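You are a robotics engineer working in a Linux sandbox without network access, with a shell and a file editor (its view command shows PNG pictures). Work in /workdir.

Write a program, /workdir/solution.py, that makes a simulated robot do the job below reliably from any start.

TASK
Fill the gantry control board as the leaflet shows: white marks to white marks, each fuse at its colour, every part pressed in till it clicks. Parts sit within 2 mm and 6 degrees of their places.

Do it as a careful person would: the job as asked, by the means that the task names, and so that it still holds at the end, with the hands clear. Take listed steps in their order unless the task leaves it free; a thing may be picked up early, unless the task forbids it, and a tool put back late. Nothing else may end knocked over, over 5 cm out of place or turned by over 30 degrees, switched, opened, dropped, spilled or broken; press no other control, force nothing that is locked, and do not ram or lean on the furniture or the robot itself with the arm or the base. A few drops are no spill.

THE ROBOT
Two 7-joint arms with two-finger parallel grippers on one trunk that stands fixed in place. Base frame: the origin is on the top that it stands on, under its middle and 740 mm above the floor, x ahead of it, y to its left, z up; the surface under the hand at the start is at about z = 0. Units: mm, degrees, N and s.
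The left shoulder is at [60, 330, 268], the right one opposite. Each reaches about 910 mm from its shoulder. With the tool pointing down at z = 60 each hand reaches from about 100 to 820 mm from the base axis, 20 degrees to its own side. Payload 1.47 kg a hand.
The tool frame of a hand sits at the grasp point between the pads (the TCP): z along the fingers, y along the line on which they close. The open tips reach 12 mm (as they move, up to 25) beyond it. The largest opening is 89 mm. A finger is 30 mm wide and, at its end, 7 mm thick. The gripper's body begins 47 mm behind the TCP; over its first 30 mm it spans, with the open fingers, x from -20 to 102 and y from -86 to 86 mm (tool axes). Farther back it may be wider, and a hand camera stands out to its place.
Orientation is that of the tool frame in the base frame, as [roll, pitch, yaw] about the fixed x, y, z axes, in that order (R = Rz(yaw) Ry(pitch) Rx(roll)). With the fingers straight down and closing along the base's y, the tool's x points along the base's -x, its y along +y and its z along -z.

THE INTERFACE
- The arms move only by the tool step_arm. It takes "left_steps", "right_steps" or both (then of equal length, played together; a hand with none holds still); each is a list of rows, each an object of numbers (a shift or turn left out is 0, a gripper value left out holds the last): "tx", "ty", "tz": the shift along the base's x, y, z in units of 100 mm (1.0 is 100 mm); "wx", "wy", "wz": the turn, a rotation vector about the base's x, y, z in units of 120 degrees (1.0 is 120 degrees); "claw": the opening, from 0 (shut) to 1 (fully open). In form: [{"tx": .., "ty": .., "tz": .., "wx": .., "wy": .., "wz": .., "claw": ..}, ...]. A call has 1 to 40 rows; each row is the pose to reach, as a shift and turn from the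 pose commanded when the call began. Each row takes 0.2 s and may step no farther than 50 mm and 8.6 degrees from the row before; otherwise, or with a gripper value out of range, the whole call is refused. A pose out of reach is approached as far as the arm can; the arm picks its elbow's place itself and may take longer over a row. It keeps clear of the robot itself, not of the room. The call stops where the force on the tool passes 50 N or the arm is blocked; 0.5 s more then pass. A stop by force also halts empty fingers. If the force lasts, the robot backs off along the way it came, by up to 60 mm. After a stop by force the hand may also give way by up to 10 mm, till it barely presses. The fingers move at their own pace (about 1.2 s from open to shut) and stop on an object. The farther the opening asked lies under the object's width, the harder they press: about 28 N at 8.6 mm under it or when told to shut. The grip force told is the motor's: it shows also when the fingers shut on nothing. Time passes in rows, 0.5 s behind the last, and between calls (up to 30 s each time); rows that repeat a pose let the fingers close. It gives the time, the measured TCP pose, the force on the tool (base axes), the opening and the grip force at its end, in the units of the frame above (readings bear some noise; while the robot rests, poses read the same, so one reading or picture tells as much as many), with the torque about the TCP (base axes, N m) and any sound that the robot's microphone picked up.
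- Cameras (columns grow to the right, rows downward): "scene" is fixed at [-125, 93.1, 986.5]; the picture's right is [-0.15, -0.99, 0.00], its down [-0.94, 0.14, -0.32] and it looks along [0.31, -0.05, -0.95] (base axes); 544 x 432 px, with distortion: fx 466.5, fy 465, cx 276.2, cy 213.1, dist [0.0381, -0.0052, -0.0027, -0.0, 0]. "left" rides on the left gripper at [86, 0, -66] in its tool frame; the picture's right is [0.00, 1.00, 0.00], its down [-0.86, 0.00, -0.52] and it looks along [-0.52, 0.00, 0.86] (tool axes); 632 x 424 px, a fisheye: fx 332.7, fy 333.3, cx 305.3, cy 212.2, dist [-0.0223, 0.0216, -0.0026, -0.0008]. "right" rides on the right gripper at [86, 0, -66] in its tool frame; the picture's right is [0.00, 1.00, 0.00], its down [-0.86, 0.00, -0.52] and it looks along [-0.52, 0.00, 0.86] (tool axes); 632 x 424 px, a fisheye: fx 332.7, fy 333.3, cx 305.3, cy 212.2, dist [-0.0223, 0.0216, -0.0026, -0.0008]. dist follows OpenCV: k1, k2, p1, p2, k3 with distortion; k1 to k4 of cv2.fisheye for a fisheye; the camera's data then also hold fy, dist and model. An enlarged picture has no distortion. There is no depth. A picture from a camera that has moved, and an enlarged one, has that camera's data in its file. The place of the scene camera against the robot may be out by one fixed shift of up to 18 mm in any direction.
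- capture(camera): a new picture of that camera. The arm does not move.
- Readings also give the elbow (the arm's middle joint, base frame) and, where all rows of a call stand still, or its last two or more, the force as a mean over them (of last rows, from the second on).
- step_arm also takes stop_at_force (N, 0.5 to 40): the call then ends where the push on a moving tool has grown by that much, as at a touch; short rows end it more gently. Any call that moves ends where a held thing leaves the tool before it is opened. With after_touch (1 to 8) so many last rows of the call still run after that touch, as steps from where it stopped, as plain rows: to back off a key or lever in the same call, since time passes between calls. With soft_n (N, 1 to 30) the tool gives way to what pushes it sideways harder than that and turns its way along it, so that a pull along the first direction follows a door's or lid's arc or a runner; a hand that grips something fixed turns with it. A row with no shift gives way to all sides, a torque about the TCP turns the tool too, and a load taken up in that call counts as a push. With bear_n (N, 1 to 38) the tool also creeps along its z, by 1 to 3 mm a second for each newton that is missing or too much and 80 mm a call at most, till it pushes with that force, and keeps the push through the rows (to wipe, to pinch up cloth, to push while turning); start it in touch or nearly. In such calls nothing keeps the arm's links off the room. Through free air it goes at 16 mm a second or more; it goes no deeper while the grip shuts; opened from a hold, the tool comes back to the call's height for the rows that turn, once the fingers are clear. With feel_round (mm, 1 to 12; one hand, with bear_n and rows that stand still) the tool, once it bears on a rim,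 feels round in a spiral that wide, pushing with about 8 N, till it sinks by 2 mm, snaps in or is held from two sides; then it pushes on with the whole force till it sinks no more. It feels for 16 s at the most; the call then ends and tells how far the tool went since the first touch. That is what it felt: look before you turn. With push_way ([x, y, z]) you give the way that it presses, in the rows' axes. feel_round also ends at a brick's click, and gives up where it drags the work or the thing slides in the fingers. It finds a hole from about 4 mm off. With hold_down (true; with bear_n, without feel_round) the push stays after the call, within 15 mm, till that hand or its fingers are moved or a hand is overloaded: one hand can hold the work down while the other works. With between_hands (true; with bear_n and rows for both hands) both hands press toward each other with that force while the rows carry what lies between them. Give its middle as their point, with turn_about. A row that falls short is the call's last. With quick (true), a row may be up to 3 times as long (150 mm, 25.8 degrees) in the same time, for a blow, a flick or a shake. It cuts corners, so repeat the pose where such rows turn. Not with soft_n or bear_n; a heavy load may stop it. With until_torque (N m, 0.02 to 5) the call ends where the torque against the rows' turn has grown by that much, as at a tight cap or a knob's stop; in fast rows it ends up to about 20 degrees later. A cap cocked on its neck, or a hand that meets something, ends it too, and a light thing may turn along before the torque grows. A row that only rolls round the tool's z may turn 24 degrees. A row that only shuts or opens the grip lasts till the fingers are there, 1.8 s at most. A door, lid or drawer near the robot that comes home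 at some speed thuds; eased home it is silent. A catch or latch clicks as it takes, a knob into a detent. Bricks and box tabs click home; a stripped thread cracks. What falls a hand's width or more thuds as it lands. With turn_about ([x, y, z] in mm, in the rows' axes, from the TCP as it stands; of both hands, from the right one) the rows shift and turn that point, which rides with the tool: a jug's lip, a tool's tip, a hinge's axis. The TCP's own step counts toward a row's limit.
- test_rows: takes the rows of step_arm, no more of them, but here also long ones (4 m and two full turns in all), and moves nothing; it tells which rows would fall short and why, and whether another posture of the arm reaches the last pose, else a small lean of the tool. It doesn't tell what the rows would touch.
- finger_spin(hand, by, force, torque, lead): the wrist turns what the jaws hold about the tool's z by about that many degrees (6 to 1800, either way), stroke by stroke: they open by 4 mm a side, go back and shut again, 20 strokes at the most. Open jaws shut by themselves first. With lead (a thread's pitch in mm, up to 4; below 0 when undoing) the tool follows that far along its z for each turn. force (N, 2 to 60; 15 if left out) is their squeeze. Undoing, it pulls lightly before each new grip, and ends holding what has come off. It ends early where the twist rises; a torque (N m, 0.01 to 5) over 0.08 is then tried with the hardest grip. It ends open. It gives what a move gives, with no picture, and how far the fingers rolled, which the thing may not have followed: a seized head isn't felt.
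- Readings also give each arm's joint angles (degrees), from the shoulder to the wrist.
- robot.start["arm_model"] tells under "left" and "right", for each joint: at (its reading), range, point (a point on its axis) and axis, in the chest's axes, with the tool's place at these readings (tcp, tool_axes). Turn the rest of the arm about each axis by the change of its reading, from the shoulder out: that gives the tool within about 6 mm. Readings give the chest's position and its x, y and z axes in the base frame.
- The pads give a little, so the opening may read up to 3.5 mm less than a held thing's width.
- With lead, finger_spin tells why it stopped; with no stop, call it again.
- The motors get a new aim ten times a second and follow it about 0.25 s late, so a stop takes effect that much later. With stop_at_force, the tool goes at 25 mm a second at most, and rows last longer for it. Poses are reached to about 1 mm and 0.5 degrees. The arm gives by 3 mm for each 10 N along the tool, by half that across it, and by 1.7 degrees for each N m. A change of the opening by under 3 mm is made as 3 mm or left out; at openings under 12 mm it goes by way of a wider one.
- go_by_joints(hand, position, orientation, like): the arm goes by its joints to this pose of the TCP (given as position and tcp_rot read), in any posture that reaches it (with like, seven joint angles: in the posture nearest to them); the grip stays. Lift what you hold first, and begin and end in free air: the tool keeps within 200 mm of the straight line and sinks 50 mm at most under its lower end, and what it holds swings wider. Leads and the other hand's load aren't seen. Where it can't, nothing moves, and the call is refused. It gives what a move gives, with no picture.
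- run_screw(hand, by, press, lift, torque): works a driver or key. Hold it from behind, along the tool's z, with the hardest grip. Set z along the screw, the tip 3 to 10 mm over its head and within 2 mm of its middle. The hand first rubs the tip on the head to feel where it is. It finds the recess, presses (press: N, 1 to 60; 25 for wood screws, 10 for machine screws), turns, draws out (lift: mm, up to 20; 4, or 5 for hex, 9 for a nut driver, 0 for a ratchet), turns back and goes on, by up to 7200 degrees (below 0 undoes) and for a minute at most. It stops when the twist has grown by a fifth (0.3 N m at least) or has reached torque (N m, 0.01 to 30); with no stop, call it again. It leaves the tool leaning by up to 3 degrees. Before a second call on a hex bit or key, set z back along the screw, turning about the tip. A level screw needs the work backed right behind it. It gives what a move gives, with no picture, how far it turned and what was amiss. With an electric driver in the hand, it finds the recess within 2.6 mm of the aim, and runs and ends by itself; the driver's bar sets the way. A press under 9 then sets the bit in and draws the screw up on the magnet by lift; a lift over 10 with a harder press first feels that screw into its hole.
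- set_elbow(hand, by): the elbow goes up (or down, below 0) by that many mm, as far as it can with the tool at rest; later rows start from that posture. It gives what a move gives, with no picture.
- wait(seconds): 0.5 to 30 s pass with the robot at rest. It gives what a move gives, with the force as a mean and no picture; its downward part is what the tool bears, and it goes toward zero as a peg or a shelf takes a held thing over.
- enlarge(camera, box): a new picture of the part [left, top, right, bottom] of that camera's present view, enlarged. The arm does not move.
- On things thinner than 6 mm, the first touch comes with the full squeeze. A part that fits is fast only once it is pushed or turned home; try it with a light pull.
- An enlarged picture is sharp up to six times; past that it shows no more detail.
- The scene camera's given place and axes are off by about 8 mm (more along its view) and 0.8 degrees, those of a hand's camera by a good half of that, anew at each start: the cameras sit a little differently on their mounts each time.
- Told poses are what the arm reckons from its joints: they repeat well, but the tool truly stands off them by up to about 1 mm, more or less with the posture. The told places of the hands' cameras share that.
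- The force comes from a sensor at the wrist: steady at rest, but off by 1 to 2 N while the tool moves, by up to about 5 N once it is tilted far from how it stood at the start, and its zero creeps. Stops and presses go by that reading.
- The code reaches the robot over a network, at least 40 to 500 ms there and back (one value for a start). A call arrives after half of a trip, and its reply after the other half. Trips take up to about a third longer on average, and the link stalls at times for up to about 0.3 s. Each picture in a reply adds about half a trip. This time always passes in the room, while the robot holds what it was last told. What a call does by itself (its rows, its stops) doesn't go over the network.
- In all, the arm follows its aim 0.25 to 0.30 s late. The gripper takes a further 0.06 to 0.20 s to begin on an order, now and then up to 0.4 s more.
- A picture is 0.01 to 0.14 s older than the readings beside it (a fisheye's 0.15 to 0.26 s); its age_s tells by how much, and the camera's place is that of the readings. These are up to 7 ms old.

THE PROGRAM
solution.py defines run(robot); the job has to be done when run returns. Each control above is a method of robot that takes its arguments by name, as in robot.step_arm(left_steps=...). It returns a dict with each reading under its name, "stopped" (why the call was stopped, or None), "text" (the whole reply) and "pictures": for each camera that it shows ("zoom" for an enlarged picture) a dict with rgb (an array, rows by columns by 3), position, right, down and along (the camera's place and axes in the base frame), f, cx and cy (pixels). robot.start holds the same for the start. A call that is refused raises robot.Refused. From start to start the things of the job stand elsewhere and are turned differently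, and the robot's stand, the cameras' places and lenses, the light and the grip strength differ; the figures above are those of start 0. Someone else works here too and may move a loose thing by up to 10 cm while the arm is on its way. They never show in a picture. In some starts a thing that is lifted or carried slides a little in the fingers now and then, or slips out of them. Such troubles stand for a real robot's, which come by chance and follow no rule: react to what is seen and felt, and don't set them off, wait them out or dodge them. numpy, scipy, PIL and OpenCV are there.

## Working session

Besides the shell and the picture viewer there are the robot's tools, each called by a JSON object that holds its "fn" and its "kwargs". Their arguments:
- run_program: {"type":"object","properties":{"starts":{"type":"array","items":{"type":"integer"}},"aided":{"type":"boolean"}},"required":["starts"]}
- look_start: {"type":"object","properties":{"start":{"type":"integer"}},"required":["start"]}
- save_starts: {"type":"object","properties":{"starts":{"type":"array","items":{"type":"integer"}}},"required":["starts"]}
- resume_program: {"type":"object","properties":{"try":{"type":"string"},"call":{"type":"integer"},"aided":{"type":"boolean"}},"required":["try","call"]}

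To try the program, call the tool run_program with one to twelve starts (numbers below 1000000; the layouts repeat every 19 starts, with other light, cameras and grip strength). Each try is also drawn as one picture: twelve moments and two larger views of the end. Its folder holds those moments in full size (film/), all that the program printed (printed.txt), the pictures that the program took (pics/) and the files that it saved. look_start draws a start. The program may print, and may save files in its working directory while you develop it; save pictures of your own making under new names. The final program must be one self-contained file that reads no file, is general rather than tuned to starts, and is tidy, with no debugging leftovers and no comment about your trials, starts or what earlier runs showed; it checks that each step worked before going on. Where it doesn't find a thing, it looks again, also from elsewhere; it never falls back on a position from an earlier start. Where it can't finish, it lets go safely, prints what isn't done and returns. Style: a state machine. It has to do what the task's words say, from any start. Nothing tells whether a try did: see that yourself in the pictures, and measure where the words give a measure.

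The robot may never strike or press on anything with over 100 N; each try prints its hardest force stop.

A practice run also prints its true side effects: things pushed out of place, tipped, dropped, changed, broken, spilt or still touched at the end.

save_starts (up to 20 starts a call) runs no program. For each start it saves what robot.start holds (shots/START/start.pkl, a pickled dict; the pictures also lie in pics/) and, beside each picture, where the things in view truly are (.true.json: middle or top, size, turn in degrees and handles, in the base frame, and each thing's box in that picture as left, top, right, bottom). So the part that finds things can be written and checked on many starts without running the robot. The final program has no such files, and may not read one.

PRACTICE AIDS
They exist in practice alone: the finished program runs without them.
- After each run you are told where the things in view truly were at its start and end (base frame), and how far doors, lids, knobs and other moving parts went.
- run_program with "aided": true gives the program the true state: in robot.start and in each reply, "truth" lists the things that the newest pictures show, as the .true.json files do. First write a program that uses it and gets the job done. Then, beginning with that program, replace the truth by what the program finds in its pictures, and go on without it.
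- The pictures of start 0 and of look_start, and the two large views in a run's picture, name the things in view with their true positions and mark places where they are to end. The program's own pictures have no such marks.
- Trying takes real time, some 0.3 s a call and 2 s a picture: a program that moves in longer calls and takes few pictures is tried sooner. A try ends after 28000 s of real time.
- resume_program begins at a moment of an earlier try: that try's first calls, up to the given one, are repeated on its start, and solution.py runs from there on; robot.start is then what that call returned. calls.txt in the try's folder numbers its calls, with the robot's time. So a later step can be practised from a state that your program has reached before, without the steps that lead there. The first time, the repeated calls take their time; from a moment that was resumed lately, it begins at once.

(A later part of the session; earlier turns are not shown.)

```bash
cd /workdir; cat src/g_bench.py
```

```text
# ------------------------------------------------ the table and the way over it

@dataclass(eq=False)
class Part:
    kind: Kind
    pose: np.ndarray
    worth: float = 1.0
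    support: float = 1.0

    @property
    def middle(self):
        return apply(self.pose, self.kind.shape.middle)

    @property
    def hull(self):
        return apply(self.pose, self.kind.shape.hull)

    @property
    def boxes(self):
        return posed(self.pose, self.kind.shape.boxes)


@dataclass
class Bench:
    """What is known to be on the table."""
    board: np.ndarray = None
    leaflet: np.ndarray = None
    holder: np.ndarray = None
    loose: list = field(default_factory=list)
    doubtful: list = field(default_factory=list)
    seated: dict = field(default_factory=dict)

    def tall_things(self):
        leaflet = block((380, 900), about(2000), (0, 270)) if self.leaflet is None else posed(self.leaflet, LEAFLET_BOXES)
        return np.vstack([MAST, leaflet] + ([] if self.board is None else [posed(shift(*self.board[:3, 3]), SURROUNDINGS)]))

    def furniture(self):
        """The boxes of the table, the board and the holder."""
        return np.vstack([TABLE] + [posed(pose, own) for pose, own in ((self.board, BOARD_BOXES), (self.holder, HOLDER.boxes))
                                    if pose is not None])

    def floor(self, point):
        """The height of what a thing at this point would lie on."""
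        boxes = self.furniture()
        local = ((point - boxes[:, :3])[:, None] @ boxes[:, 6:].reshape(-1, 3, 3))[:, 0]
        return (boxes[:, 2] + boxes[:, 5])[(np.abs(local) < boxes[:, 3:6])[:, :2].all(1)].max(initial=0.0)

    def off_board(self, point):
        """How far a point lies beside the board."""
        return norm(np.maximum(np.abs(apply(inverse(self.board), point)) - BOARD.high, 0)[:2])

    def crowding(self, socket):
        """The loose parts that lie on the board close to a socket."""
        seated = Part(socket.kind, self.board @ socket.seat).boxes
        return [part for part in self.loose if self.off_board(part.middle) < 5 and least_gap(part.boxes, seated) < 20]

    def clashes(self, part):
        """Whether a part cannot be where it seems, as a socket or a seated part takes that room."""
        taken = np.vstack([posed(self.board, BOARD.boxes[1:]), *(other.boxes for other in self.seated.values())])
        return least_gap(part.boxes[part.kind.shape.boxes[:, 2] > 0], taken) < -5

    def sunk_in(self, part):
        """How deep a part seems to reach into the table or the board."""
        hull = part.hull
        over_board = (np.abs(apply(inverse(self.board), hull)) < BOARD.high - 2)[:, :2].all(1)
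        return (BOARD_TOP * over_board - hull[:, 2]).max()

    def grounded(self, part):
        """The part with its lowest point on the floor, if it seems to be near it."""
        lowest = min(part.hull, key=lambda corner: corner[2])
        above = min((lowest[2] - floor for floor in (0.0, self.floor(lowest), self.floor(part.middle))), key=abs)
        return replace(part, pose=moved(part.pose, -above * Z)) if abs(above) < 3.5 else part

    def obstacles(self, but=None):
        """The boxes of all that is known, the table's first."""
        parts = [part.boxes for part in (*self.loose, *self.seated.values()) if part is not but]
        return np.vstack([self.furniture(), self.tall_things(), *parts])


def gaps_to(boxes, obstacles, far):
    """The gap between a set of boxes and each obstacle, or far where it is larger."""
    near = (point_gaps(boxes[:, :3], obstacles) - np.linalg.norm(boxes[:, 3:6], axis=1)[:, None]) < far
    gaps = np.full(len(obstacles), float(far))
    if near.any():
        gaps[near.any(0)] = np.minimum(box_gaps(boxes[near.any(1)], obstacles[near.any(0)]).min(0), far)
    return gaps


def least_gap(boxes, obstacles, far=60.0):
    return gaps_to(boxes, obstacles, far).min()


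def gaps_along(boxes, ways, obstacles):
    """The least gap between a set of boxes and the obstacles after each of these shifts."""
    shifted = boxes + np.pad(ways, ((0, 0), (0, 12)))[:, None]
    return box_gaps(shifted.reshape(-1, 15), obstacles).reshape(len(ways), -1).min(1)


def ball_gap(first, first_radii, second, second_radii):
    return (np.linalg.norm(first[:, None] - second, axis=2) - first_radii[:, None] - second_radii).min()


def hand_boxes(opening):
    return np.vstack([finger_boxes(opening, opening), palm_boxes(opening)])


OPEN_HAND = hand_boxes(FULL_OPENING)


class Mover:
    """Plans and makes the arms' moves through free air."""

    # An idle arm waits turned a little or far outward, whichever leaves the other one room.
    PARKED = np.array([[-20.0, -30, 0, 130, 0, 80, 0], [-90.0, 0, 0, 103, 0, 90, 0]])
    READY = np.array([30.0, -25, 0, 120, 0, 85, 0])
    AIR = 12.0
    CRUISING_HEIGHT = 60.0
    LEAST_ELBOW_BEND = 42.0

    def __init__(self, rig, bench):
        self.rig, self.bench = rig, bench
        self.held = {hand: None for hand in HANDS}
        self.postures = {}

    def body(self, hand):
        """The boxes of a hand and of what it holds, in the tool's frame."""
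        boxes = hand_boxes(self.rig.opening(hand))
        return boxes if self.held[hand] is None else np.vstack([boxes, self.held[hand].boxes])

    def arm_room(self, hand, joints):
        """How far the links of an arm stay from the table and the tall things on it."""
        arm = self.rig.arms[hand]
        things = np.vstack([self.bench.tall_things(), block((-300, 900), about(2000), (-100, 35))])
        moving = arm.ball_links >= 3
        return (point_gaps(arm.balls(joints)[moving], things).min(1) - arm.radii[moving]).min()

    def own_room(self, hand, joints, body):
        """How far a hand and its forearm stay from that arm's foot and upper arm."""
        arm = self.rig.arms[hand]
        balls, inner, outer = arm.balls(joints), arm.ball_links <= 2, arm.ball_links >= 5
        return min(ball_gap(balls[inner], arm.radii[inner], balls[outer], arm.radii[outer]),
                   (point_gaps(balls[inner], posed(arm.pose(joints), body)).min(1) - arm.radii[inner]).min())

    def room_between(self, hand, joints, body, other_joints, other_body):
        """How far the links of each arm stay from the other arm and its hand."""
        arm, other = self.rig.arms[hand], self.rig.arms[OTHER[hand]]
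        balls, other_balls = arm.balls(joints), other.balls(other_joints)
        return min(ball_gap(balls, arm.radii, other_balls, other.radii),
                   (point_gaps(balls, posed(other.pose(other_joints), other_body)).min(1) - arm.radii).min(),
                   (point_gaps(other_balls, posed(arm.pose(joints), body)).min(1) - other.radii).min())

    def posture(self, hand, pose, body):
        """Joint angles for a pose while the other arm is parked, and a cost for how near
        they come to the joints' limits and the arms to each other; or None."""
        arm, key = self.rig.arms[hand], (hand, *(pose[:3, 3] // 20), *(10 * pose[:3, :3]).round().ravel())
        if key not in self.postures:
            self.postures[key] = arm.solve(pose)
        joints = None if self.postures[key] is None else arm.solve(pose, self.postures[key])
        if joints is None or joints[3] < self.LEAST_ELBOW_BEND or self.arm_room(hand, joints) < self.AIR / 2:
            return None
        own = self.own_room(hand, joints, body)
        between = max(self.room_between(hand, joints, body, parked, OPEN_HAND) for parked in self.PARKED)
        if own < -10 or between < 2:
            return None
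        spare = np.minimum(joints - arm.limits[:, 0], arm.limits[:, 1] - joints)
        cramped = np.maximum(0, 1 - spare / (30, 15, 30, 12, 30, 20, 35))
        tight = np.maximum(0, [(20 - own) / 10, (25 - between) / 10, min(25 - joints[5], 40) / 20, (65 - joints[3]) / 15])
        return joints, 3 * cramped @ cramped + tight @ tight

    def way_test(self, hand, start, end):
        """A test of whether the arm can swing between two postures on its way from start to end. It has to
        keep off what is known, and above what else may lie about but for a steep way up and down."""
        arm, other = self.rig.arms[hand], OTHER[hand]
        body, other_body = self.body(hand), self.body(other)
        obstacles = np.vstack([self.bench.obstacles(), posed(self.rig.tool(other), other_body)])
        ends = [posed(arm.pose(joints), body) for joints in (start, end)]

        def room(joints):
            return np.r_[gaps_to(posed(arm.pose(joints), body), obstacles, self.AIR + 2),
                         self.arm_room(hand, joints), self.own_room(hand, joints, body),
                         self.room_between(hand, joints, body, self.rig.joints(other), other_body)]

        def high_enough(joints):
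            boxes = posed(arm.pose(joints), body)
            allowed = [box_gaps(at, TABLE)[:, 0] - 10 + 1.2 * np.linalg.norm((boxes - at)[:, :2], axis=1) for at in ends]
            return (box_gaps(boxes, TABLE)[:, 0] > np.minimum(np.minimum(*allowed), self.CRUISING_HEIGHT)).all()

        def is_free(first, second):
            count = int(np.abs((second - first) * (1, 1, 1, 1, 0.6, 0.6, 0.3)).max() / 2) + 3
            samples = np.linspace(first, second, count)[1:]
            return all((room(joints) > needed).all() and high_enough(joints) for k in (3, 1, 2, 0) for joints in samples[k::4])

        needed = np.minimum(np.minimum(room(start), room(end)) - 1, self.AIR)
        needed[-2:] -= 5
        return is_free

    def stops_near(self, hand, pose, joints):
        """Poses, with their joint angles, that may lead into or out of a pose: above it, behind it and toward the open."""
        arm = self.rig.arms[hand]
        slant = Z + unit((arm.pose(self.READY) - pose)[:3, 3] * (1, 1, 0))
        poses = [moved(pose, way) for way in (50 * Z, 130 * Z, -60 * pose[:3, 2], 40 * slant, 100 * slant)]
        return [stop for stop in ((pose, arm.solve(pose, joints)) for pose in poses) if stop[1] is not None]

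    def route(self, hand, pose, joints):
        """The quickest chain of stops, each a pose with its joint angles, that leads to a pose in free air."""
        arm, start = self.rig.arms[hand], (self.rig.aim[hand], self.rig.joints(hand))
        ready = [np.r_[first, self.READY[1:6], last] for first in (self.READY[0], -30) for last in (start[1][6], joints[6])]
        stops = [start, *self.stops_near(hand, *start), *((arm.pose(at), at) for at in ready),
                 *self.stops_near(hand, pose, joints), (pose, joints)]
        angles = np.array([stop[1] for stop in stops])
        seconds = 1 + np.abs(angles[:, None] - angles).max(2) / 40
        test = self.way_test(hand, start[1], joints)
        is_free = lru_cache(None)(lambda a, b: test(angles[a], angles[b]))
        while True:
            before, chain = dijkstra(seconds, indices=0, return_predecessors=True)[1], [len(stops) - 1]
            while chain[0] > 0:
                chain.insert(0, before[chain[0]])
            if chain[0] < 0:
                raise Trouble(f'the {hand} hand has no free way to {pose[:3, 3].round()}')
            blocked = next((leg for leg in zip(chain, chain[1:]) if not is_free(*leg)), None)
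            if blocked is None:
                return [stops[i] for i in chain[1:]]
            seconds[blocked] = np.inf

    def swing(self, hand, pose, joints):
        """Go one leg by the joints; in halves where it bends far or is refused, and a short piece then straight."""
        arm, now = self.rig.arms[hand], self.rig.joints(hand)
        path = np.array([arm.pose(at)[:3, 3] for at in np.linspace(now, joints, 13)])
        chord = np.linspace(path[0], path[-1], 13)
        if np.linalg.norm(path - chord, axis=1).max() < 150 and path[:, 2].min() > chord[:, 2].min() - 30:
            try:
                return self.rig.swing(hand, pose, joints)
            except Refusal:
                if np.abs(joints - now).max() < 20:
                    if not self.rig.reaches(hand, pose):
                        raise
                    return self.rig.glide(hand, pose)
        self.swing(hand, arm.pose((now + joints) / 2), (now + joints) / 2)
        return self.swing(hand, pose, joints)

    def travel(self, hand, pose, joints):
        """Take a hand to a pose while the other arm stays where it is."""
        for stop in self.route(hand, pose, joints):
            self.swing(hand, *stop)

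    def park(self, hand, joints=PARKED[0]):
        now = self.rig.joints(hand)
        joints = np.r_[joints[:6], np.clip(now[6], -60, 60)]
        if np.abs(now - joints).max() > 8:
            self.travel(hand, self.rig.arms[hand].pose(joints), joints)

    def go(self, hand, pose, joints):
        """Park the other arm out of the way, and take a hand to a pose."""
        other, body = OTHER[hand], self.body(hand)
        parked = max(self.PARKED, key=lambda parked: min(self.room_between(hand, joints, body, parked, OPEN_HAND), 50)
                     - abs(parked[0] - self.rig.joints(other)[0]) / 20)
        if not works(self.park, other, parked):
            self.park(hand)
            self.park(other, parked)
        self.travel(hand, pose, joints)

    def sight_is_free(self, hand, joints, eye, target):
        line = np.linspace(target, eye, 16)[1:-2]
        arms = [(self.rig.arms[hand], joints), (self.rig.arms[OTHER[hand]], self.PARKED[0])]
        things = MAST if self.bench.leaflet is None else self.bench.tall_things()
        return (point_gaps(line, things).min() > 5
                and all(ball_gap(line, np.zeros(len(line)), arm.balls(at), arm.radii) > 10 for arm, at in arms))

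    def face(self, hand, target, distance, slants=(0, 15, 30), bearings=range(0, 360, 60), rolls=range(0, 360, 45)):
        """Turn a hand's camera on a point from a distance. It looks down at one of the
        slants, from one of the bearings; a roll is the heading of the picture's rows."""
        body, now, obstacles = self.body(hand), self.rig.joints(hand), self.bench.obstacles()
        options = []
        for slant in slants:
            if len(options) > 2 and min(option[0] for option in options) < slant / 10:
                break
            for bearing, roll in itertools.product(bearings if slant else (0,), rolls):
                eye = target + distance * unit(Z + np.tan(np.radians(slant)) * level(bearing))
                pose = axes(level(roll), target - eye, eye) @ turn(X, 6) @ inverse(CAMERA_IN_TOOL)
                posture = least_gap(posed(pose, body), obstacles) > self.AIR and self.posture(hand, pose, body)
                if posture and self.own_room(hand, posture[0], body) > 25:
                    joints, strain = posture
                    hidden = not self.sight_is_free(hand, joints, eye, target)
                    options.append((strain + np.abs(joints - now).max() / 200 + slant / 10 + 5 * hidden, pose, joints))
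        for _, pose, joints in sorted(options, key=lambda option: option[0])[:3]:
            if works(self.go, hand, pose, joints):
                return
        raise Trouble(f'the {hand} camera cannot be turned on {target.round()}')
```

```bash
cd /workdir; cat src/h_finding.py
```

```text
# ---------------------------------------------------------- finding things

LEAST_WORTH, SURE_WORTH = 0.22, 0.25
TONE_AXES = np.array([[0.3, 0.3, 0.3], [0.707, -0.707, 0], [0.408, 0.408, -0.816]], np.float32)


def tones(rgb):
    """Brightness and two colour figures, to which exposure and colour cast only add constants."""
    return np.log(np.asarray(rgb, np.float32) + 10) @ TONE_AXES.T


def tone_of(colour):
    return tones(PALETTE[colour]) - tones(PALETTE['table'])


def shrunk(view, point, half, pixel):
    """The tones of a square round a point, in pixels of this many mm and half of them each
    way, and a mask that is 0 where the view ends or something known stands in front."""
    step, centre = view.scale(point) * pixel, view.project(point)
    grid = centre + step * np.stack(np.meshgrid(*2 * [np.arange(-half, half + 1)]), -1)
    soft = cv2.GaussianBlur(view.rgb, (0, 0), 0.45 * step) if step > 1.5 else view.rgb
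    clear = ((grid >= 0) & (grid <= view.size - 1)).all(2).astype(np.float32)
    for outline in view.outlines_before(point):
        cv2.fillConvexPoly(clear, cv2.convexHull(np.round((outline - centre) / step + half).astype(np.int32)), 0)
    return tones(view.sample(soft, grid)), clear


def table_tone(image):
    """The tone of the bare table in a picture's light, from its dull half; as far as that is green, it is the board's."""
    flat, board = image.reshape(-1, 3), tone_of('laminate')
    dull = np.median(flat[np.argsort(np.linalg.norm(flat[:, 1:], axis=1))[:max(len(flat) // 2, 1)]], axis=0)
    return dull - np.clip(1.5 * dull[1] / board[1] - 0.4, 0, 1) * board


def windows(values, size):
    """Each square piece of an image as one row for each of its channels."""
    return np.lib.stride_tricks.sliding_window_view(values, (size, size), (0, 1)).reshape(-1, size * size)


def tone_agreement(image, clear, drawings, masks):
    """How well the tones of each drawing agree, inside its mask, with each window of an image where that is clear."""
    count, size = drawings.shape[:2]
    drawings, masks = drawings.reshape(count, -1, 3), masks / masks.sum(1, keepdims=True)
    weighted = drawings.transpose(0, 2, 1) * masks[:, None]
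    seen, valid = windows(image * clear[..., None], size), np.ones_like(masks[:1]) if clear.all() else windows(clear, size)
    share = valid @ masks.T + 1e-6
    seen_mean = (seen @ masks.T).reshape(-1, 3, count) / share[:, None]
    drawn_mean = (valid @ weighted.reshape(3 * count, -1).T).reshape(-1, count, 3).transpose(0, 2, 1) / share[:, None]
    agreement = seen.reshape(len(seen) // 3, -1) @ weighted.reshape(count, -1).T / share - (seen_mean * drawn_mean).sum(1)
    seen_spread = np.maximum(windows((image ** 2).sum(2) * clear, size) @ masks.T / share - (seen_mean ** 2).sum(1), 0) + 0.002
    drawn_spread = np.maximum(valid @ ((drawings ** 2).sum(2) * masks).T / share - (drawn_mean ** 2).sum(1), 0) + 1e-4
    scale = np.sqrt(np.sqrt(seen_spread * drawn_spread) * (seen_spread + drawn_spread) / 2)
    return agreement / scale * np.sqrt(np.minimum(share / 0.6, 1))


def edge_ways(images):
    """The direction of the edge at each pixel, as a vector at twice its angle that is short where there is none."""
    down, right = np.gradient(images, axis=(-3, -2))
    across, along, mixed = (np.einsum('...i,...i', *pair) for pair in ((right, right), (down, down), (right, down)))
    return np.stack([across - along, 2 * mixed], -1) / (across + along + 0.035 ** 2)[..., None]


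def edge_agreement(image, clear, drawings, masks):
    """The same for the directions of their edges, which hardly depend on what lies behind a part."""
    count, size = drawings.shape[:2]
    seen, drawn = edge_ways(image) * clear[..., None], edge_ways(drawings).reshape(count, -1, 2)
    agreement = windows(seen, size).reshape(-1, 2 * size * size) @ drawn.transpose(0, 2, 1).reshape(count, -1).T
    lengths = (drawn ** 2).sum(2)
    drawn_spread = np.maximum(windows(clear, size) @ lengths.T, 0.6 * lengths.sum(1))
    return agreement / np.sqrt(drawn_spread * (windows((seen ** 2).sum(2), size) @ masks.T) + 1e-6)


class Likeness:
    """How well drawings of a shape, at poses that share its middle, agree with a view when shifted by up to slack mm."""

    def __init__(self, view, shape, poses, slack, detail):
        middle, pixel = apply(poses[0], shape.middle), shape.span / detail
        half, self.reach = int(detail) + 3, int(np.ceil(slack / pixel))
        self.view, self.centre, self.step = view, view.project(middle), view.scale(middle) * pixel
        image, clear = shrunk(view, middle, half + self.reach, pixel)
        outside = clear > 0
        outside[2:-2, 2:-2] = False
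        rim = image[outside] if outside.any() else image[0]
        image, ground = image - table_tone(rim), np.median(rim, axis=0) - table_tone(rim) + tones(PALETTE['table'])
        ground = np.maximum(np.exp(np.linalg.solve(TONE_AXES, ground)) - 10, 0)
        blank = np.tile(np.r_[ground, 0].astype(np.float32), (8 * half + 4, 8 * half + 4, 1))
        drawings, masks = map(np.array, zip(*(self.drawing(shape, pose, blank.copy()) for pose in poses)))
        self.scores = (tone_agreement(image, clear, drawings, masks) + 2 * edge_agreement(image, clear, drawings, masks)) / 3

    def drawing(self, shape, pose, canvas):
        """The tones of a shape as drawn on a canvas of four times the resolution, and a mask round it."""
        shade = 0.7 + 0.3 * np.maximum(shape.face_normals @ pose[2, :3], -0.5)
        values = np.c_[shape.face_colours * shade[:, None], np.ones(len(shade))].tolist()
        pixels = 4 * (self.view.project(apply(pose, shape.face_corners)) - self.centre) / self.step + (len(canvas) - 1) / 2
        shape.paint(canvas, pixels, apply(inverse(pose), self.view.eye), values)
        canvas = cv2.GaussianBlur(cv2.resize(canvas, None, fx=0.25, fy=0.25, interpolation=cv2.INTER_AREA), (3, 3), 0.55)
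        return tones(canvas[..., :3]), np.minimum(cv2.blur(canvas[..., 3], (7, 7)) * 3, 1).ravel()

    def best(self):
        """Each pose's best score, and the pixel where the shape's middle then shows."""
        rows, columns = np.divmod(self.scores.argmax(0), 2 * self.reach + 1)
        return self.scores.max(0), self.centre + self.step * (np.c_[columns, rows] - self.reach)

    def at(self, points):
        """The scores of all poses with the shape's middle at each of these points."""
        shifts = np.round((self.view.project(points) - self.centre) / self.step).astype(int)
        columns, rows = np.clip(shifts + self.reach, 0, 2 * self.reach).T
        return self.scores[rows * (2 * self.reach + 1) + columns]


def about_middle(shape, rotation, middle):
    """The pose with this rotation that puts a shape's middle at a point."""
    return placed(rotation, middle) @ frame(None, -shape.middle)


def tipped(up):
    """A rotation that turns this direction of a shape upward."""
    return inverse(axes(X if abs(up[0]) < 0.9 else -Z, up))


def best_matches(view, shape, rotations, middle, slack, count, detail=16):
    """The poses that look most like what a view shows near a point; seen from above, they keep its height."""
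    scores, pixels = Likeness(view, shape, [about_middle(shape, r, middle) for r in rotations], slack, detail).best()
    chosen = []
    for i in np.argsort(-scores):
        if len(chosen) < count and all(gap(rotations[i], rotations[j])[1] > 25 for j in chosen):
            chosen.append(i)
    if lean(view.eye - middle) < 60:
        places = view.at_height(pixels, middle[2])
    else:
        places = view.eye + unit(view.rays(pixels)) * norm(middle - view.eye)
    return [(scores[i], about_middle(shape, rotations[i], places[i])) for i in chosen]


def strength_of(image, colour):
    """How much each pixel's tones look like a colour; green counts as far as it is brighter than the board's."""
    relative = image - table_tone(image)
    chroma, wanted = relative[..., 1:], tone_of(colour)[1:]
    if colour == 'black':
        dark = -1.3 * image[..., 0] - 2 * np.maximum(np.linalg.norm(chroma, axis=2) - 0.15, 0)
        return cv2.morphologyEx(dark, cv2.MORPH_CLOSE, np.ones((5, 5)))
    if colour == 'green':
        red, green, blue = np.exp(relative @ np.linalg.inv(TONE_AXES).T).transpose(2, 0, 1)
        return np.clip(4 * (green - np.maximum(red, blue)) - 0.5, 0, 1)
    way = unit(wanted)
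    return np.clip((chroma @ way - 1.2 * np.abs(chroma @ (-way[1], way[0]))) / (0.6 * norm(wanted)), 0, 1)


def blobs(view, colours, size, least=0.12):
    """The spots of these colours, about this many mm wide, that a view shows: their places a little
    above the table and their strengths, the strongest first. A piece of a line counts as weak."""
    width = size * view.scale(view.at_height(view.size / 2, 0))
    zoom = min(10.0 / width, 1.0)
    image, width = tones(cv2.resize(view.rgb, None, fx=zoom, fy=zoom, interpolation=cv2.INTER_AREA)), width * zoom
    strength = np.max([strength_of(image, colour) for colour in colours], axis=0).astype(np.float32)
    spot = cv2.GaussianBlur(strength, (0, 0), 0.3 * width) - cv2.GaussianBlur(strength, (0, 0), 0.9 * width)
    rows, columns = np.nonzero((spot == cv2.dilate(spot, np.ones((int(width) | 1,) * 2))) & (spot > least))
    soft = cv2.GaussianBlur(strength, (0, 0), 0.5 * width)
    xx, xy, yy = (cv2.Sobel(soft, -1, 2 - n, n) for n in range(3))
    spot *= np.clip(1.2 - np.hypot(xx - yy, 2 * xy) / np.maximum(-xx - yy, 1e-6), 0.2, 1)
    order = np.argsort(-spot[rows, columns])
    pixels = (np.c_[columns, rows][order] + 0.5) * view.size[0] / image.shape[1] - 0.5
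    return zip(view.at_height(pixels, 10), spot[rows, columns][order])


def on_level(pose, sink=0.3):
    """The stiffness for a thing that may only slide and turn on what it stands on."""
    return spring((6, 6, sink), (0.3, 0.3, 8), pose)


def find_flat(views, shape):
    """The pose of a large thing that lies flat on the table, or None."""
    matches, fits = [], []
    for view in views:
        middle = view.at_height(view.size / 2, shape.middle[2])
        turns = [turn(Z, a) for a in range(0, 360, 10)]
        matches += [(*match, view) for match in best_matches(view, shape, turns, middle, 130, 2, shape.span // 7)]
    for _, pose, view in sorted(matches, key=lambda match: -match[0])[:10]:
        turns = [turn(Z, heading(pose[:3, 0]) + a) for a in range(-10, 11, 2)]
        score, pose = best_matches(view, shape, turns, apply(pose, shape.middle), 20, 1, 40)[0]
        fit = fit_edges([view], shape, pose, on_level(pose, 4), (5, 3, 1.5, 1))
        fits.append((fit.support * score * view.shows(apply(pose, shape.points)).mean(), fit.pose))
    worth, pose = max(fits, key=lambda fit: fit[0], default=(0, None))
    return pose if worth > 0.1 else None


def find_holder(views):
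    """The holder's pose from the views of calibrated cameras, or None."""
    pose = find_flat(views, HOLDER)
    if pose is None:
        return None
    pose = shift(*pose[:2, 3]) @ turn(Z, heading(pose[:3, 0]))
    return fit_edges(views, HOLDER, pose, on_level(pose, 0.01), (6, 4, 2)).pose


def find_leaflet(views):
    """The pose of the leaflet, from the long step in brightness along its lower edge; or None."""
    cell, xs, ys = 3.0, np.arange(300, 760, 3.0), np.arange(-520, 720, 3.0)
    grid = np.stack(np.meshgrid(xs, ys, [0.0], indexing='ij'), -1).reshape(-1, 3)
    total, count = np.zeros((len(xs), len(ys)), np.float32), np.zeros((len(xs), len(ys)), np.float32)
    for view in views:
        image = tones(view.sample(view.smooth, view.project(grid).reshape(len(xs), len(ys), 2)))
        colourful = np.maximum(np.linalg.norm((image - table_tone(image))[..., 1:], axis=2) - 0.25, 0)
        paper = 1.3 * image[..., 0] + 2 * image[..., 2] - 3 * colourful
        seen = cv2.erode(view.shows(grid).reshape(total.shape).astype(np.uint8), np.ones((9, 3)), borderValue=0)
        ahead = np.minimum(np.roll(paper, -1, 0), np.roll(paper, -3, 0))
        total += seen * np.clip(ahead - np.maximum(np.roll(paper, 1, 0), np.roll(paper, 3, 0)), 0, 0.3) / 0.3
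        count += seen
    step, yaws, scores = total / np.maximum(count, 1), np.arange(-30, 31), []
    for yaw in yaws:
        kernel = np.zeros((101, 161), np.float32)
        for along in np.arange(-CARD_SIZE[1] / 2 - 24, CARD_SIZE[1] / 2 + 25, cell):
            row, column = np.round(along / cell * level(yaw + 90)[:2]).astype(int) + (50, 80)
            kernel[row, column] += cell / (CARD_SIZE[1] if abs(along) <= CARD_SIZE[1] / 2 else -60)
        scores.append(cv2.filter2D(step, -1, kernel, borderType=cv2.BORDER_CONSTANT))
    scores, fits = np.array(scores), []
    for _ in range(3):
        yaw, row, column = np.unravel_index(scores.argmax(), scores.shape)
        pose = shift(xs[row], ys[column]) @ turn(Z, yaws[yaw]) @ CARD_IN_LEAFLET
        fit = fit_edges(views, CARD, pose, on_level(pose), (8, 4))
        sides = [edges.match(fit.pose, 3.0)[1][edges.points[:, 0] > 10]
                 for edges in (Edges(view, CARD, fit.pose, 4) for view in views) if len(edges.index)]
        fits.append((scores.max() * np.concatenate([[0], *sides]).mean(), fit.pose @ inverse(CARD_IN_LEAFLET)))
        scores[:, max(row - 12, 0):row + 13] = 0
    worth, pose = max(fits, key=lambda fit: fit[0])
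    return pose if worth > 0.15 else None


def hue_agreement(view, kind, pose):
    """Whether a part shows in its own colour and not in another: from 1 to 0."""
    shape, eye = kind.shape, apply(inverse(pose), view.eye)
    own = (shape.dot_colours == kind.colours[0]) & ((unit(eye - shape.dots) * shape.dot_normals).sum(1) > 0.25)
    points = apply(pose, shape.dots[own & ~shape.hides(shape.dots, eye)])
    points = points[view.shows(points)]
    if len(points) < 3 or kind.colours[0] == 'black':
        return 1.0
    seen = np.median(tones(view.sample(view.smooth, view.project(points)[None])[0]), axis=0) - view.table
    return float(np.clip((unit(seen[1:]) @ unit(tone_of(kind.colours[0])[1:]) - 0.5) / 0.3, 0, 1))


def judged(views, kind, fit):
    """A fitted part, with how well its looks and edges agree with the views (0 to 1)."""
    alike = np.mean([Likeness(view, kind.shape, [fit.pose], 0.1, 22).scores.max() for view in views])
    hue = max(hue_agreement(view, kind, fit.pose) for view in views)
    support = fit.support if len(views) == 1 else np.mean(
        [fit_edges([view], kind.shape, fit.pose, spring(0.5, 0.01), (0.8,)).support for view in views])
    return Part(kind, fit.pose, max(alike, 0) * hue * support, support)


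def best_of(parts):
    return max(parts, key=lambda part: part.worth, default=None)


def part_at_rest(view, kind, pixel, bench, slack):
    """The part, lying or standing in a usual way, that best explains a view near a pixel; or None."""
    shape, floor, matches = kind.shape, bench.floor(view.at_height(pixel, 12)), []
    rests = [(up, floor - ((shape.hull - shape.middle) @ up).min()) for up in kind.rests]
    if floor >= HOLDER.high[2]:
        rests.append((Z, floor + shape.middle[2]))
    for up, height in rests:
        rotations = [turn(Z, a) @ tipped(up) for a in range(0, 360, 12)]
        matches += best_matches(view, shape, rotations, view.at_height(pixel, height), slack, 2)
    best = sorted(matches, key=lambda match: -match[0])[:3]
    fits = []
    for score, pose in best:
        if score > max(0.36, best[0][0] - 0.08):
            rotations = [turn(Z, a) @ placed(pose, (0, 0, 0)) for a in range(-9, 10, 3)]
            pose = best_matches(view, shape, rotations, apply(pose, shape.middle), 1.5, 1, 28)[0][1]
            fits.append(fit_edges([view], shape, pose, resting(Part(kind, pose)), (1.4, 0.8, 0.5)))
    return best_of(judged([view], kind, fit) for fit in fits)


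@lru_cache(None)
def all_rotations(kind):
    """Rotations that cover each way in which a kind of part may lie."""
    ups = [level(137.5 * i) * np.sqrt(1 - z * z) + z * Z for i, z in enumerate(np.linspace(-0.98, 0.98, 70))]
    ups = [X, Y, Z, -X, -Y, -Z] + [up for up in ups if np.abs(up).max() < 0.97]
    return [turn(Z, a) @ tipped(up) for up in ups if len(kind.turns) == 1 or up[1] > -0.1 for a in range(0, 360, 20)]


def poses_seen(views, kind, middle, slack, count):
    """The poses, turned in any way, in which a part near a point would look most like what the views show."""
    shape, rotations, chosen = kind.shape, all_rotations(kind), []
    offsets = np.array(list(itertools.product(np.arange(-slack, slack, shape.span / 12), repeat=3)))
    offsets = offsets[np.linalg.norm(offsets, axis=1) < slack]
    poses = [about_middle(shape, rotation, middle) for rotation in rotations]
    scores = sum(Likeness(view, shape, poses, slack, 13).at(middle + offsets) for view in views) / len(views)
    scores -= 0.02 * (offsets ** 2).sum(1, keepdims=True) / slack ** 2
    for i in np.argsort(-scores.max(0))[:20 * count]:
        if len(chosen) < count and all(kind.angle_between(poses[i], other) > 25 for other in chosen):
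            chosen.append(moved(poses[i], offsets[scores[:, i].argmax()]))
    return chosen


def stripe_scores(view, pose, rolls):
    """How well the capacitor's sleeve shows its stripe after each of these rolls (in steps
    of 3 degrees): from 2 where it plainly does to -2 where it does not; 0 where that side is hidden."""
    normals = np.array([level(a) for a in range(0, 360, 3)])[:, None]
    points = apply(pose, 9.1 * normals + np.arange(2, 30)[:, None] * Z)
    seen = (unit(view.eye - points) * (normals @ pose[:3, :3].T)).sum(2) > 0.25
    seen &= view.shows(points.reshape(-1, 3)).reshape(seen.shape)
    red, _, blue = np.log(view.sample(view.smooth, view.project(points)) + 10).transpose(2, 0, 1)

    def evidence(values, valid):
        return (np.clip(values, -1, 1) * valid).sum(1) / np.maximum(valid.sum(1), 10)

    pale = evidence(np.minimum((blue - red + 0.25) / 0.1, (blue - 3.8) / 0.3), seen)
    step, both = np.roll(blue, -1, 0) - np.roll(blue, 1, 0), np.roll(seen, -1, 0) & np.roll(seen, 1, 0)
    rising, falling = (evidence((way * step - 0.22) / 0.22, both) for way in (1, -1))
    inside = (np.asarray(rolls)[:, None] + np.arange(STRIPE[0], STRIPE[1] + 1, 3)) // 3 % 120
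    broken = np.maximum(np.maximum(rising, falling), 0)[inside[:, 3:-3]].max(1)
    return pale[inside].mean(1) + (rising[inside[:, 0]] + falling[inside[:, -1]]) / 2 - broken


def rolled(views, part, stiffness, expected=None):
    """A round part turned about its axis as its stripe, or else its pins, show it. A pose
    that it is expected to have settles what the views leave open."""
    rolls = np.arange(-180, 180, 3)
    scores = sum(stripe_scores(view, part.pose, rolls) for view in views)
    if expected is not None:
        scores += 0.6 * np.exp(-(wrap(rolls - heading(part.pose[:3, :3].T @ expected[:3, 0])) / 20) ** 2)
    best = scores.argmax()
    likely = [turn(Z, roll) for roll in rolls[(scores > scores[best] - 0.1) & ((rolls - rolls[best]) % 15 == 0)]]
    fits = [fit_edges(views, part.kind.shape, part.pose @ roll, turned_stiffness(stiffness, roll), (0.9, 0.5)) for roll in likely]
    return judged(views, part.kind, max(fits, key=lambda fit: fit.support))


def measure(views, kind, middle, bench):
    """The part near a point, from close views of it; or None. One that nearly lies flat is taken to do so."""
    def fitted(pose, stiffness, reaches=(1.6, 0.9, 0.5)):
        part = judged(views, kind, fit_edges(views, kind.shape, pose, stiffness, reaches))
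        return replace(part, worth=part.worth * np.exp(-(max(bench.sunk_in(part) - 2, 0) / 5) ** 2))

    def finished(part):
        up = part.pose[2, :3]
        nearest = max((X, Y, Z, -X, -Y, -Z, unit(up * (1, 1, 0)) * kind.round), key=lambda way: way @ up)
        if nearest @ up > 0.99:
            pose = about_middle(kind.shape, part.pose @ turn(np.cross(nearest, up), np.degrees(np.arccos(min(nearest @ up, 1)))), part.middle)
            flat = fitted(pose, resting(Part(kind, pose)))
            part = flat if flat.worth > part.worth - 0.04 else part
        return rolled(views, part, loose_in_roll(part, spring(1, 0.3))) if kind.round else part

    best = best_of(fitted(pose, spring(4, 15), (2.5, 1.8, 1.2, 0.8, 0.5)) for pose in poses_seen(views, kind, middle, 15, 10))
    twins = sorted([best] + [fitted(best.pose @ twin, spring(2, 5)) for twin in kind.twins], key=lambda part: -part.worth)
    best = best_of(map(finished, twins[:1 + kind.round]))
    return best if best.worth > SURE_WORTH else None


def followed(view, part, stiffness, rotations, slack):
    """A part fitted anew near its expected pose, from which it may have turned by one of these rotations."""
    shape, fits = part.kind.shape, []
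    matches = best_matches(view, shape, [rotation @ placed(part.pose, (0, 0, 0)) for rotation in rotations], part.middle, slack, 2, 26)
    for pose in [part.pose] + [pose for _, pose in matches]:
        fits.append(fit_edges([view], shape, pose, stiffness, (1.6, 0.9, 0.5)))

    def likelihood(found):
        astray = (found.middle - part.middle) @ part.pose[:3, :3]
        return found.worth * np.exp(-astray @ stiffness[:3, :3] @ astray / 50)

    best = max((judged([view], part.kind, fit) for fit in fits), key=likelihood)
    best.pose = min((best.pose @ turn(Z, a) for a in part.kind.turns), key=lambda pose: gap(pose, part.pose)[1])
    return rolled([view], best, stiffness, part.pose) if part.kind.round else best


def in_fingers(view, part, tool, play):
    """A held part fitted anew; play is how far it may have turned unnoticed. It is taken
    to sit as before, unless the view plainly shows that it has slid or turned."""
    shape, ray, closing = part.kind.shape, unit(part.middle - view.eye), tool[:3, 1]

    def stiffness(turning):
        return loose_in_roll(part, spring((1.2, 0.4, 1.2), (0.2, turning, 0.2), inverse(tool) @ part.pose))

    def fitted(pose, turning):
        return judged([view], part.kind, fit_edges([view], shape, pose, stiffness(turning), (1.6, 0.9, 0.5)))

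    def slid(angles):
        rotations = [turn(closing, a) @ placed(part.pose, (0, 0, 0)) for a in angles]
        for _, pose in best_matches(view, shape, rotations, part.middle, 8, 2, 26):
            across = np.cross(apply(pose, shape.middle) - view.eye, closing)
            slide = across @ (view.eye - part.middle) / (across @ tool[:3, 2])
            yield about_middle(shape, pose, part.middle + slide * tool[:3, 2])

    def preferred(old, poses, turning, gain, more_support):
        new = max((fitted(pose, turning) for pose in poses), key=lambda found: found.worth)
        return new if new.worth > gain * old.worth and new.support > old.support + more_support else old

    # Along the line of sight the old place is the surer one.
    best = fitted(part.pose, play)
    best.pose = moved(best.pose, -0.8 * ((best.middle - part.middle) @ ray) * ray)
    best = preferred(best, slid([0]), play, 1.06, -0.01)
    if best.support < 0.72:
        ways = [d * ray for d in (-10, -5, 5, 10)] + [d * tool[:3, 2] for d in (-3, 3, 6)]
        best = preferred(best, [*slid(range(-40, 41, 5)), *(moved(best.pose, way) for way in ways)], 3, 1.15, 0.08)
    return rolled([view], best, stiffness(play), part.pose) if part.kind.round else best


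def loose_in_roll(part, stiffness):
    """The stiffness with a round part left free to turn about its axis."""
    if part.kind.round:
        stiffness[5, :] = stiffness[:, 5] = 0
        stiffness[5, 5] = 1 / 20 ** 2
    return stiffness


def resting(part):
    """The stiffness for a part at rest."""
    return loose_in_roll(part, on_level(part.pose, 0.5))


def spots_of(view, kind, others):
    """The spots in a view that have the colour of a kind of part and are none of these others."""
    return [(spot, strength) for spot, strength in blobs(view, kind.colours, 1.1 * kind.shape.span)
            if view.shows(spot + 0.7 * kind.shape.span * np.array([0 * Z, X, Y, -X, -Y])) @ (2, 1, 1, 1, 1) >= 5
            and all(norm((spot - other.middle)[:2]) > 12 for other in others)]


def find_parts(view, kinds, bench):
    """The parts of these kinds that a view seems to show. A black part's spot takes in its shadow."""
    parts = [part_at_rest(view, kind, view.project(spot), bench, (0.7 if 'black' in kind.colours else 0.45) * kind.shape.span)
             for kind in kinds for spot, _ in spots_of(view, kind, bench.seated.values())[:18]]
    return [part for part in parts if part and part.worth > LEAST_WORTH]


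def distinct(parts):
    """Of sightings that overlap, only the best."""
    kept = []
    for part in sorted(parts, key=lambda part: -part.worth):
        if all(norm((part.middle - other.middle)[:2]) > 0.42 * (part.kind.shape.span + other.kind.shape.span) for other in kept):
            kept.append(part)
    return kept


def board_in(view, board):
    """A fit of the board in one view, from a guess of its pose that may be some centimetres off."""
    fits = [fit_edges([view], BOARD, board, spring(2, 0.5), (1.5, 0.8, 0.5))]
    turns, middle = [turn(Z, heading(board[:3, 0]) + a) for a in (-2, 0, 2)], apply(board, COARSE_BOARD.middle)
    for height in (0, -7, 7, -14, 14):
        if fits[-1].support < 0.65:
            _, guess = best_matches(view, COARSE_BOARD, turns, middle + height * Z, 22, 1, 44)[0]
            guess = fit_edges([view], BOARD, guess, spring(6, 0.7), (6, 5, 4, 3, 2)).pose
            fits.append(fit_edges([view], BOARD, guess, spring(2, 0.5), (1.5, 0.8, 0.5)))
    return max(fits, key=lambda fit: fit.support)


def calibrate(views, board):
    """The board's pose and each camera's error on its mount, from views of the board (with their
    hands) whose cameras stand as told. Each arm may also misjudge its own place a little."""
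    def unpack(values):
        return shift(*values[:2]) @ turn(Z, values[2]), dict(zip(HANDS, values[3:].reshape(2, 9)))

    def misfits(values):
        pose, errors = unpack(values)
        apart = [untwist(inverse(moved(told, errors[hand][6:]) @ twist(errors[hand]) @ seen) @ pose)
                 for hand, told, seen in sights]
        return np.r_[(np.array(apart) / np.repeat((0.25, 0.12), 3)).ravel(),
                     values[3:] / np.tile((5, 5, 9, 0.5, 0.5, 0.5, 0.7, 0.7, 0.1), 2)]

    cameras, values = [view.camera for _, view in views], np.r_[board[:2, 3], heading(board[:3, 0]), np.zeros(18)]
    for _ in range(3):
        (board, errors), sights = unpack(values), []
        for (hand, view), told in zip(views, cameras):
            view.camera = moved(told, errors[hand][6:]) @ twist(errors[hand])
            fit = board_in(view, board)
            if fit.support > 0.45:
                sights.append((hand, told, inverse(view.camera) @ fit.pose))
        if any(sum(sight[0] == hand for sight in sights) < 2 for hand in HANDS):
            raise Trouble('the cameras do not see the board well')
        values = least_squares(misfits, values, loss='soft_l1').x
    board, errors = unpack(values)
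    return board, {hand: twist(errors[hand]) for hand in HANDS}
```

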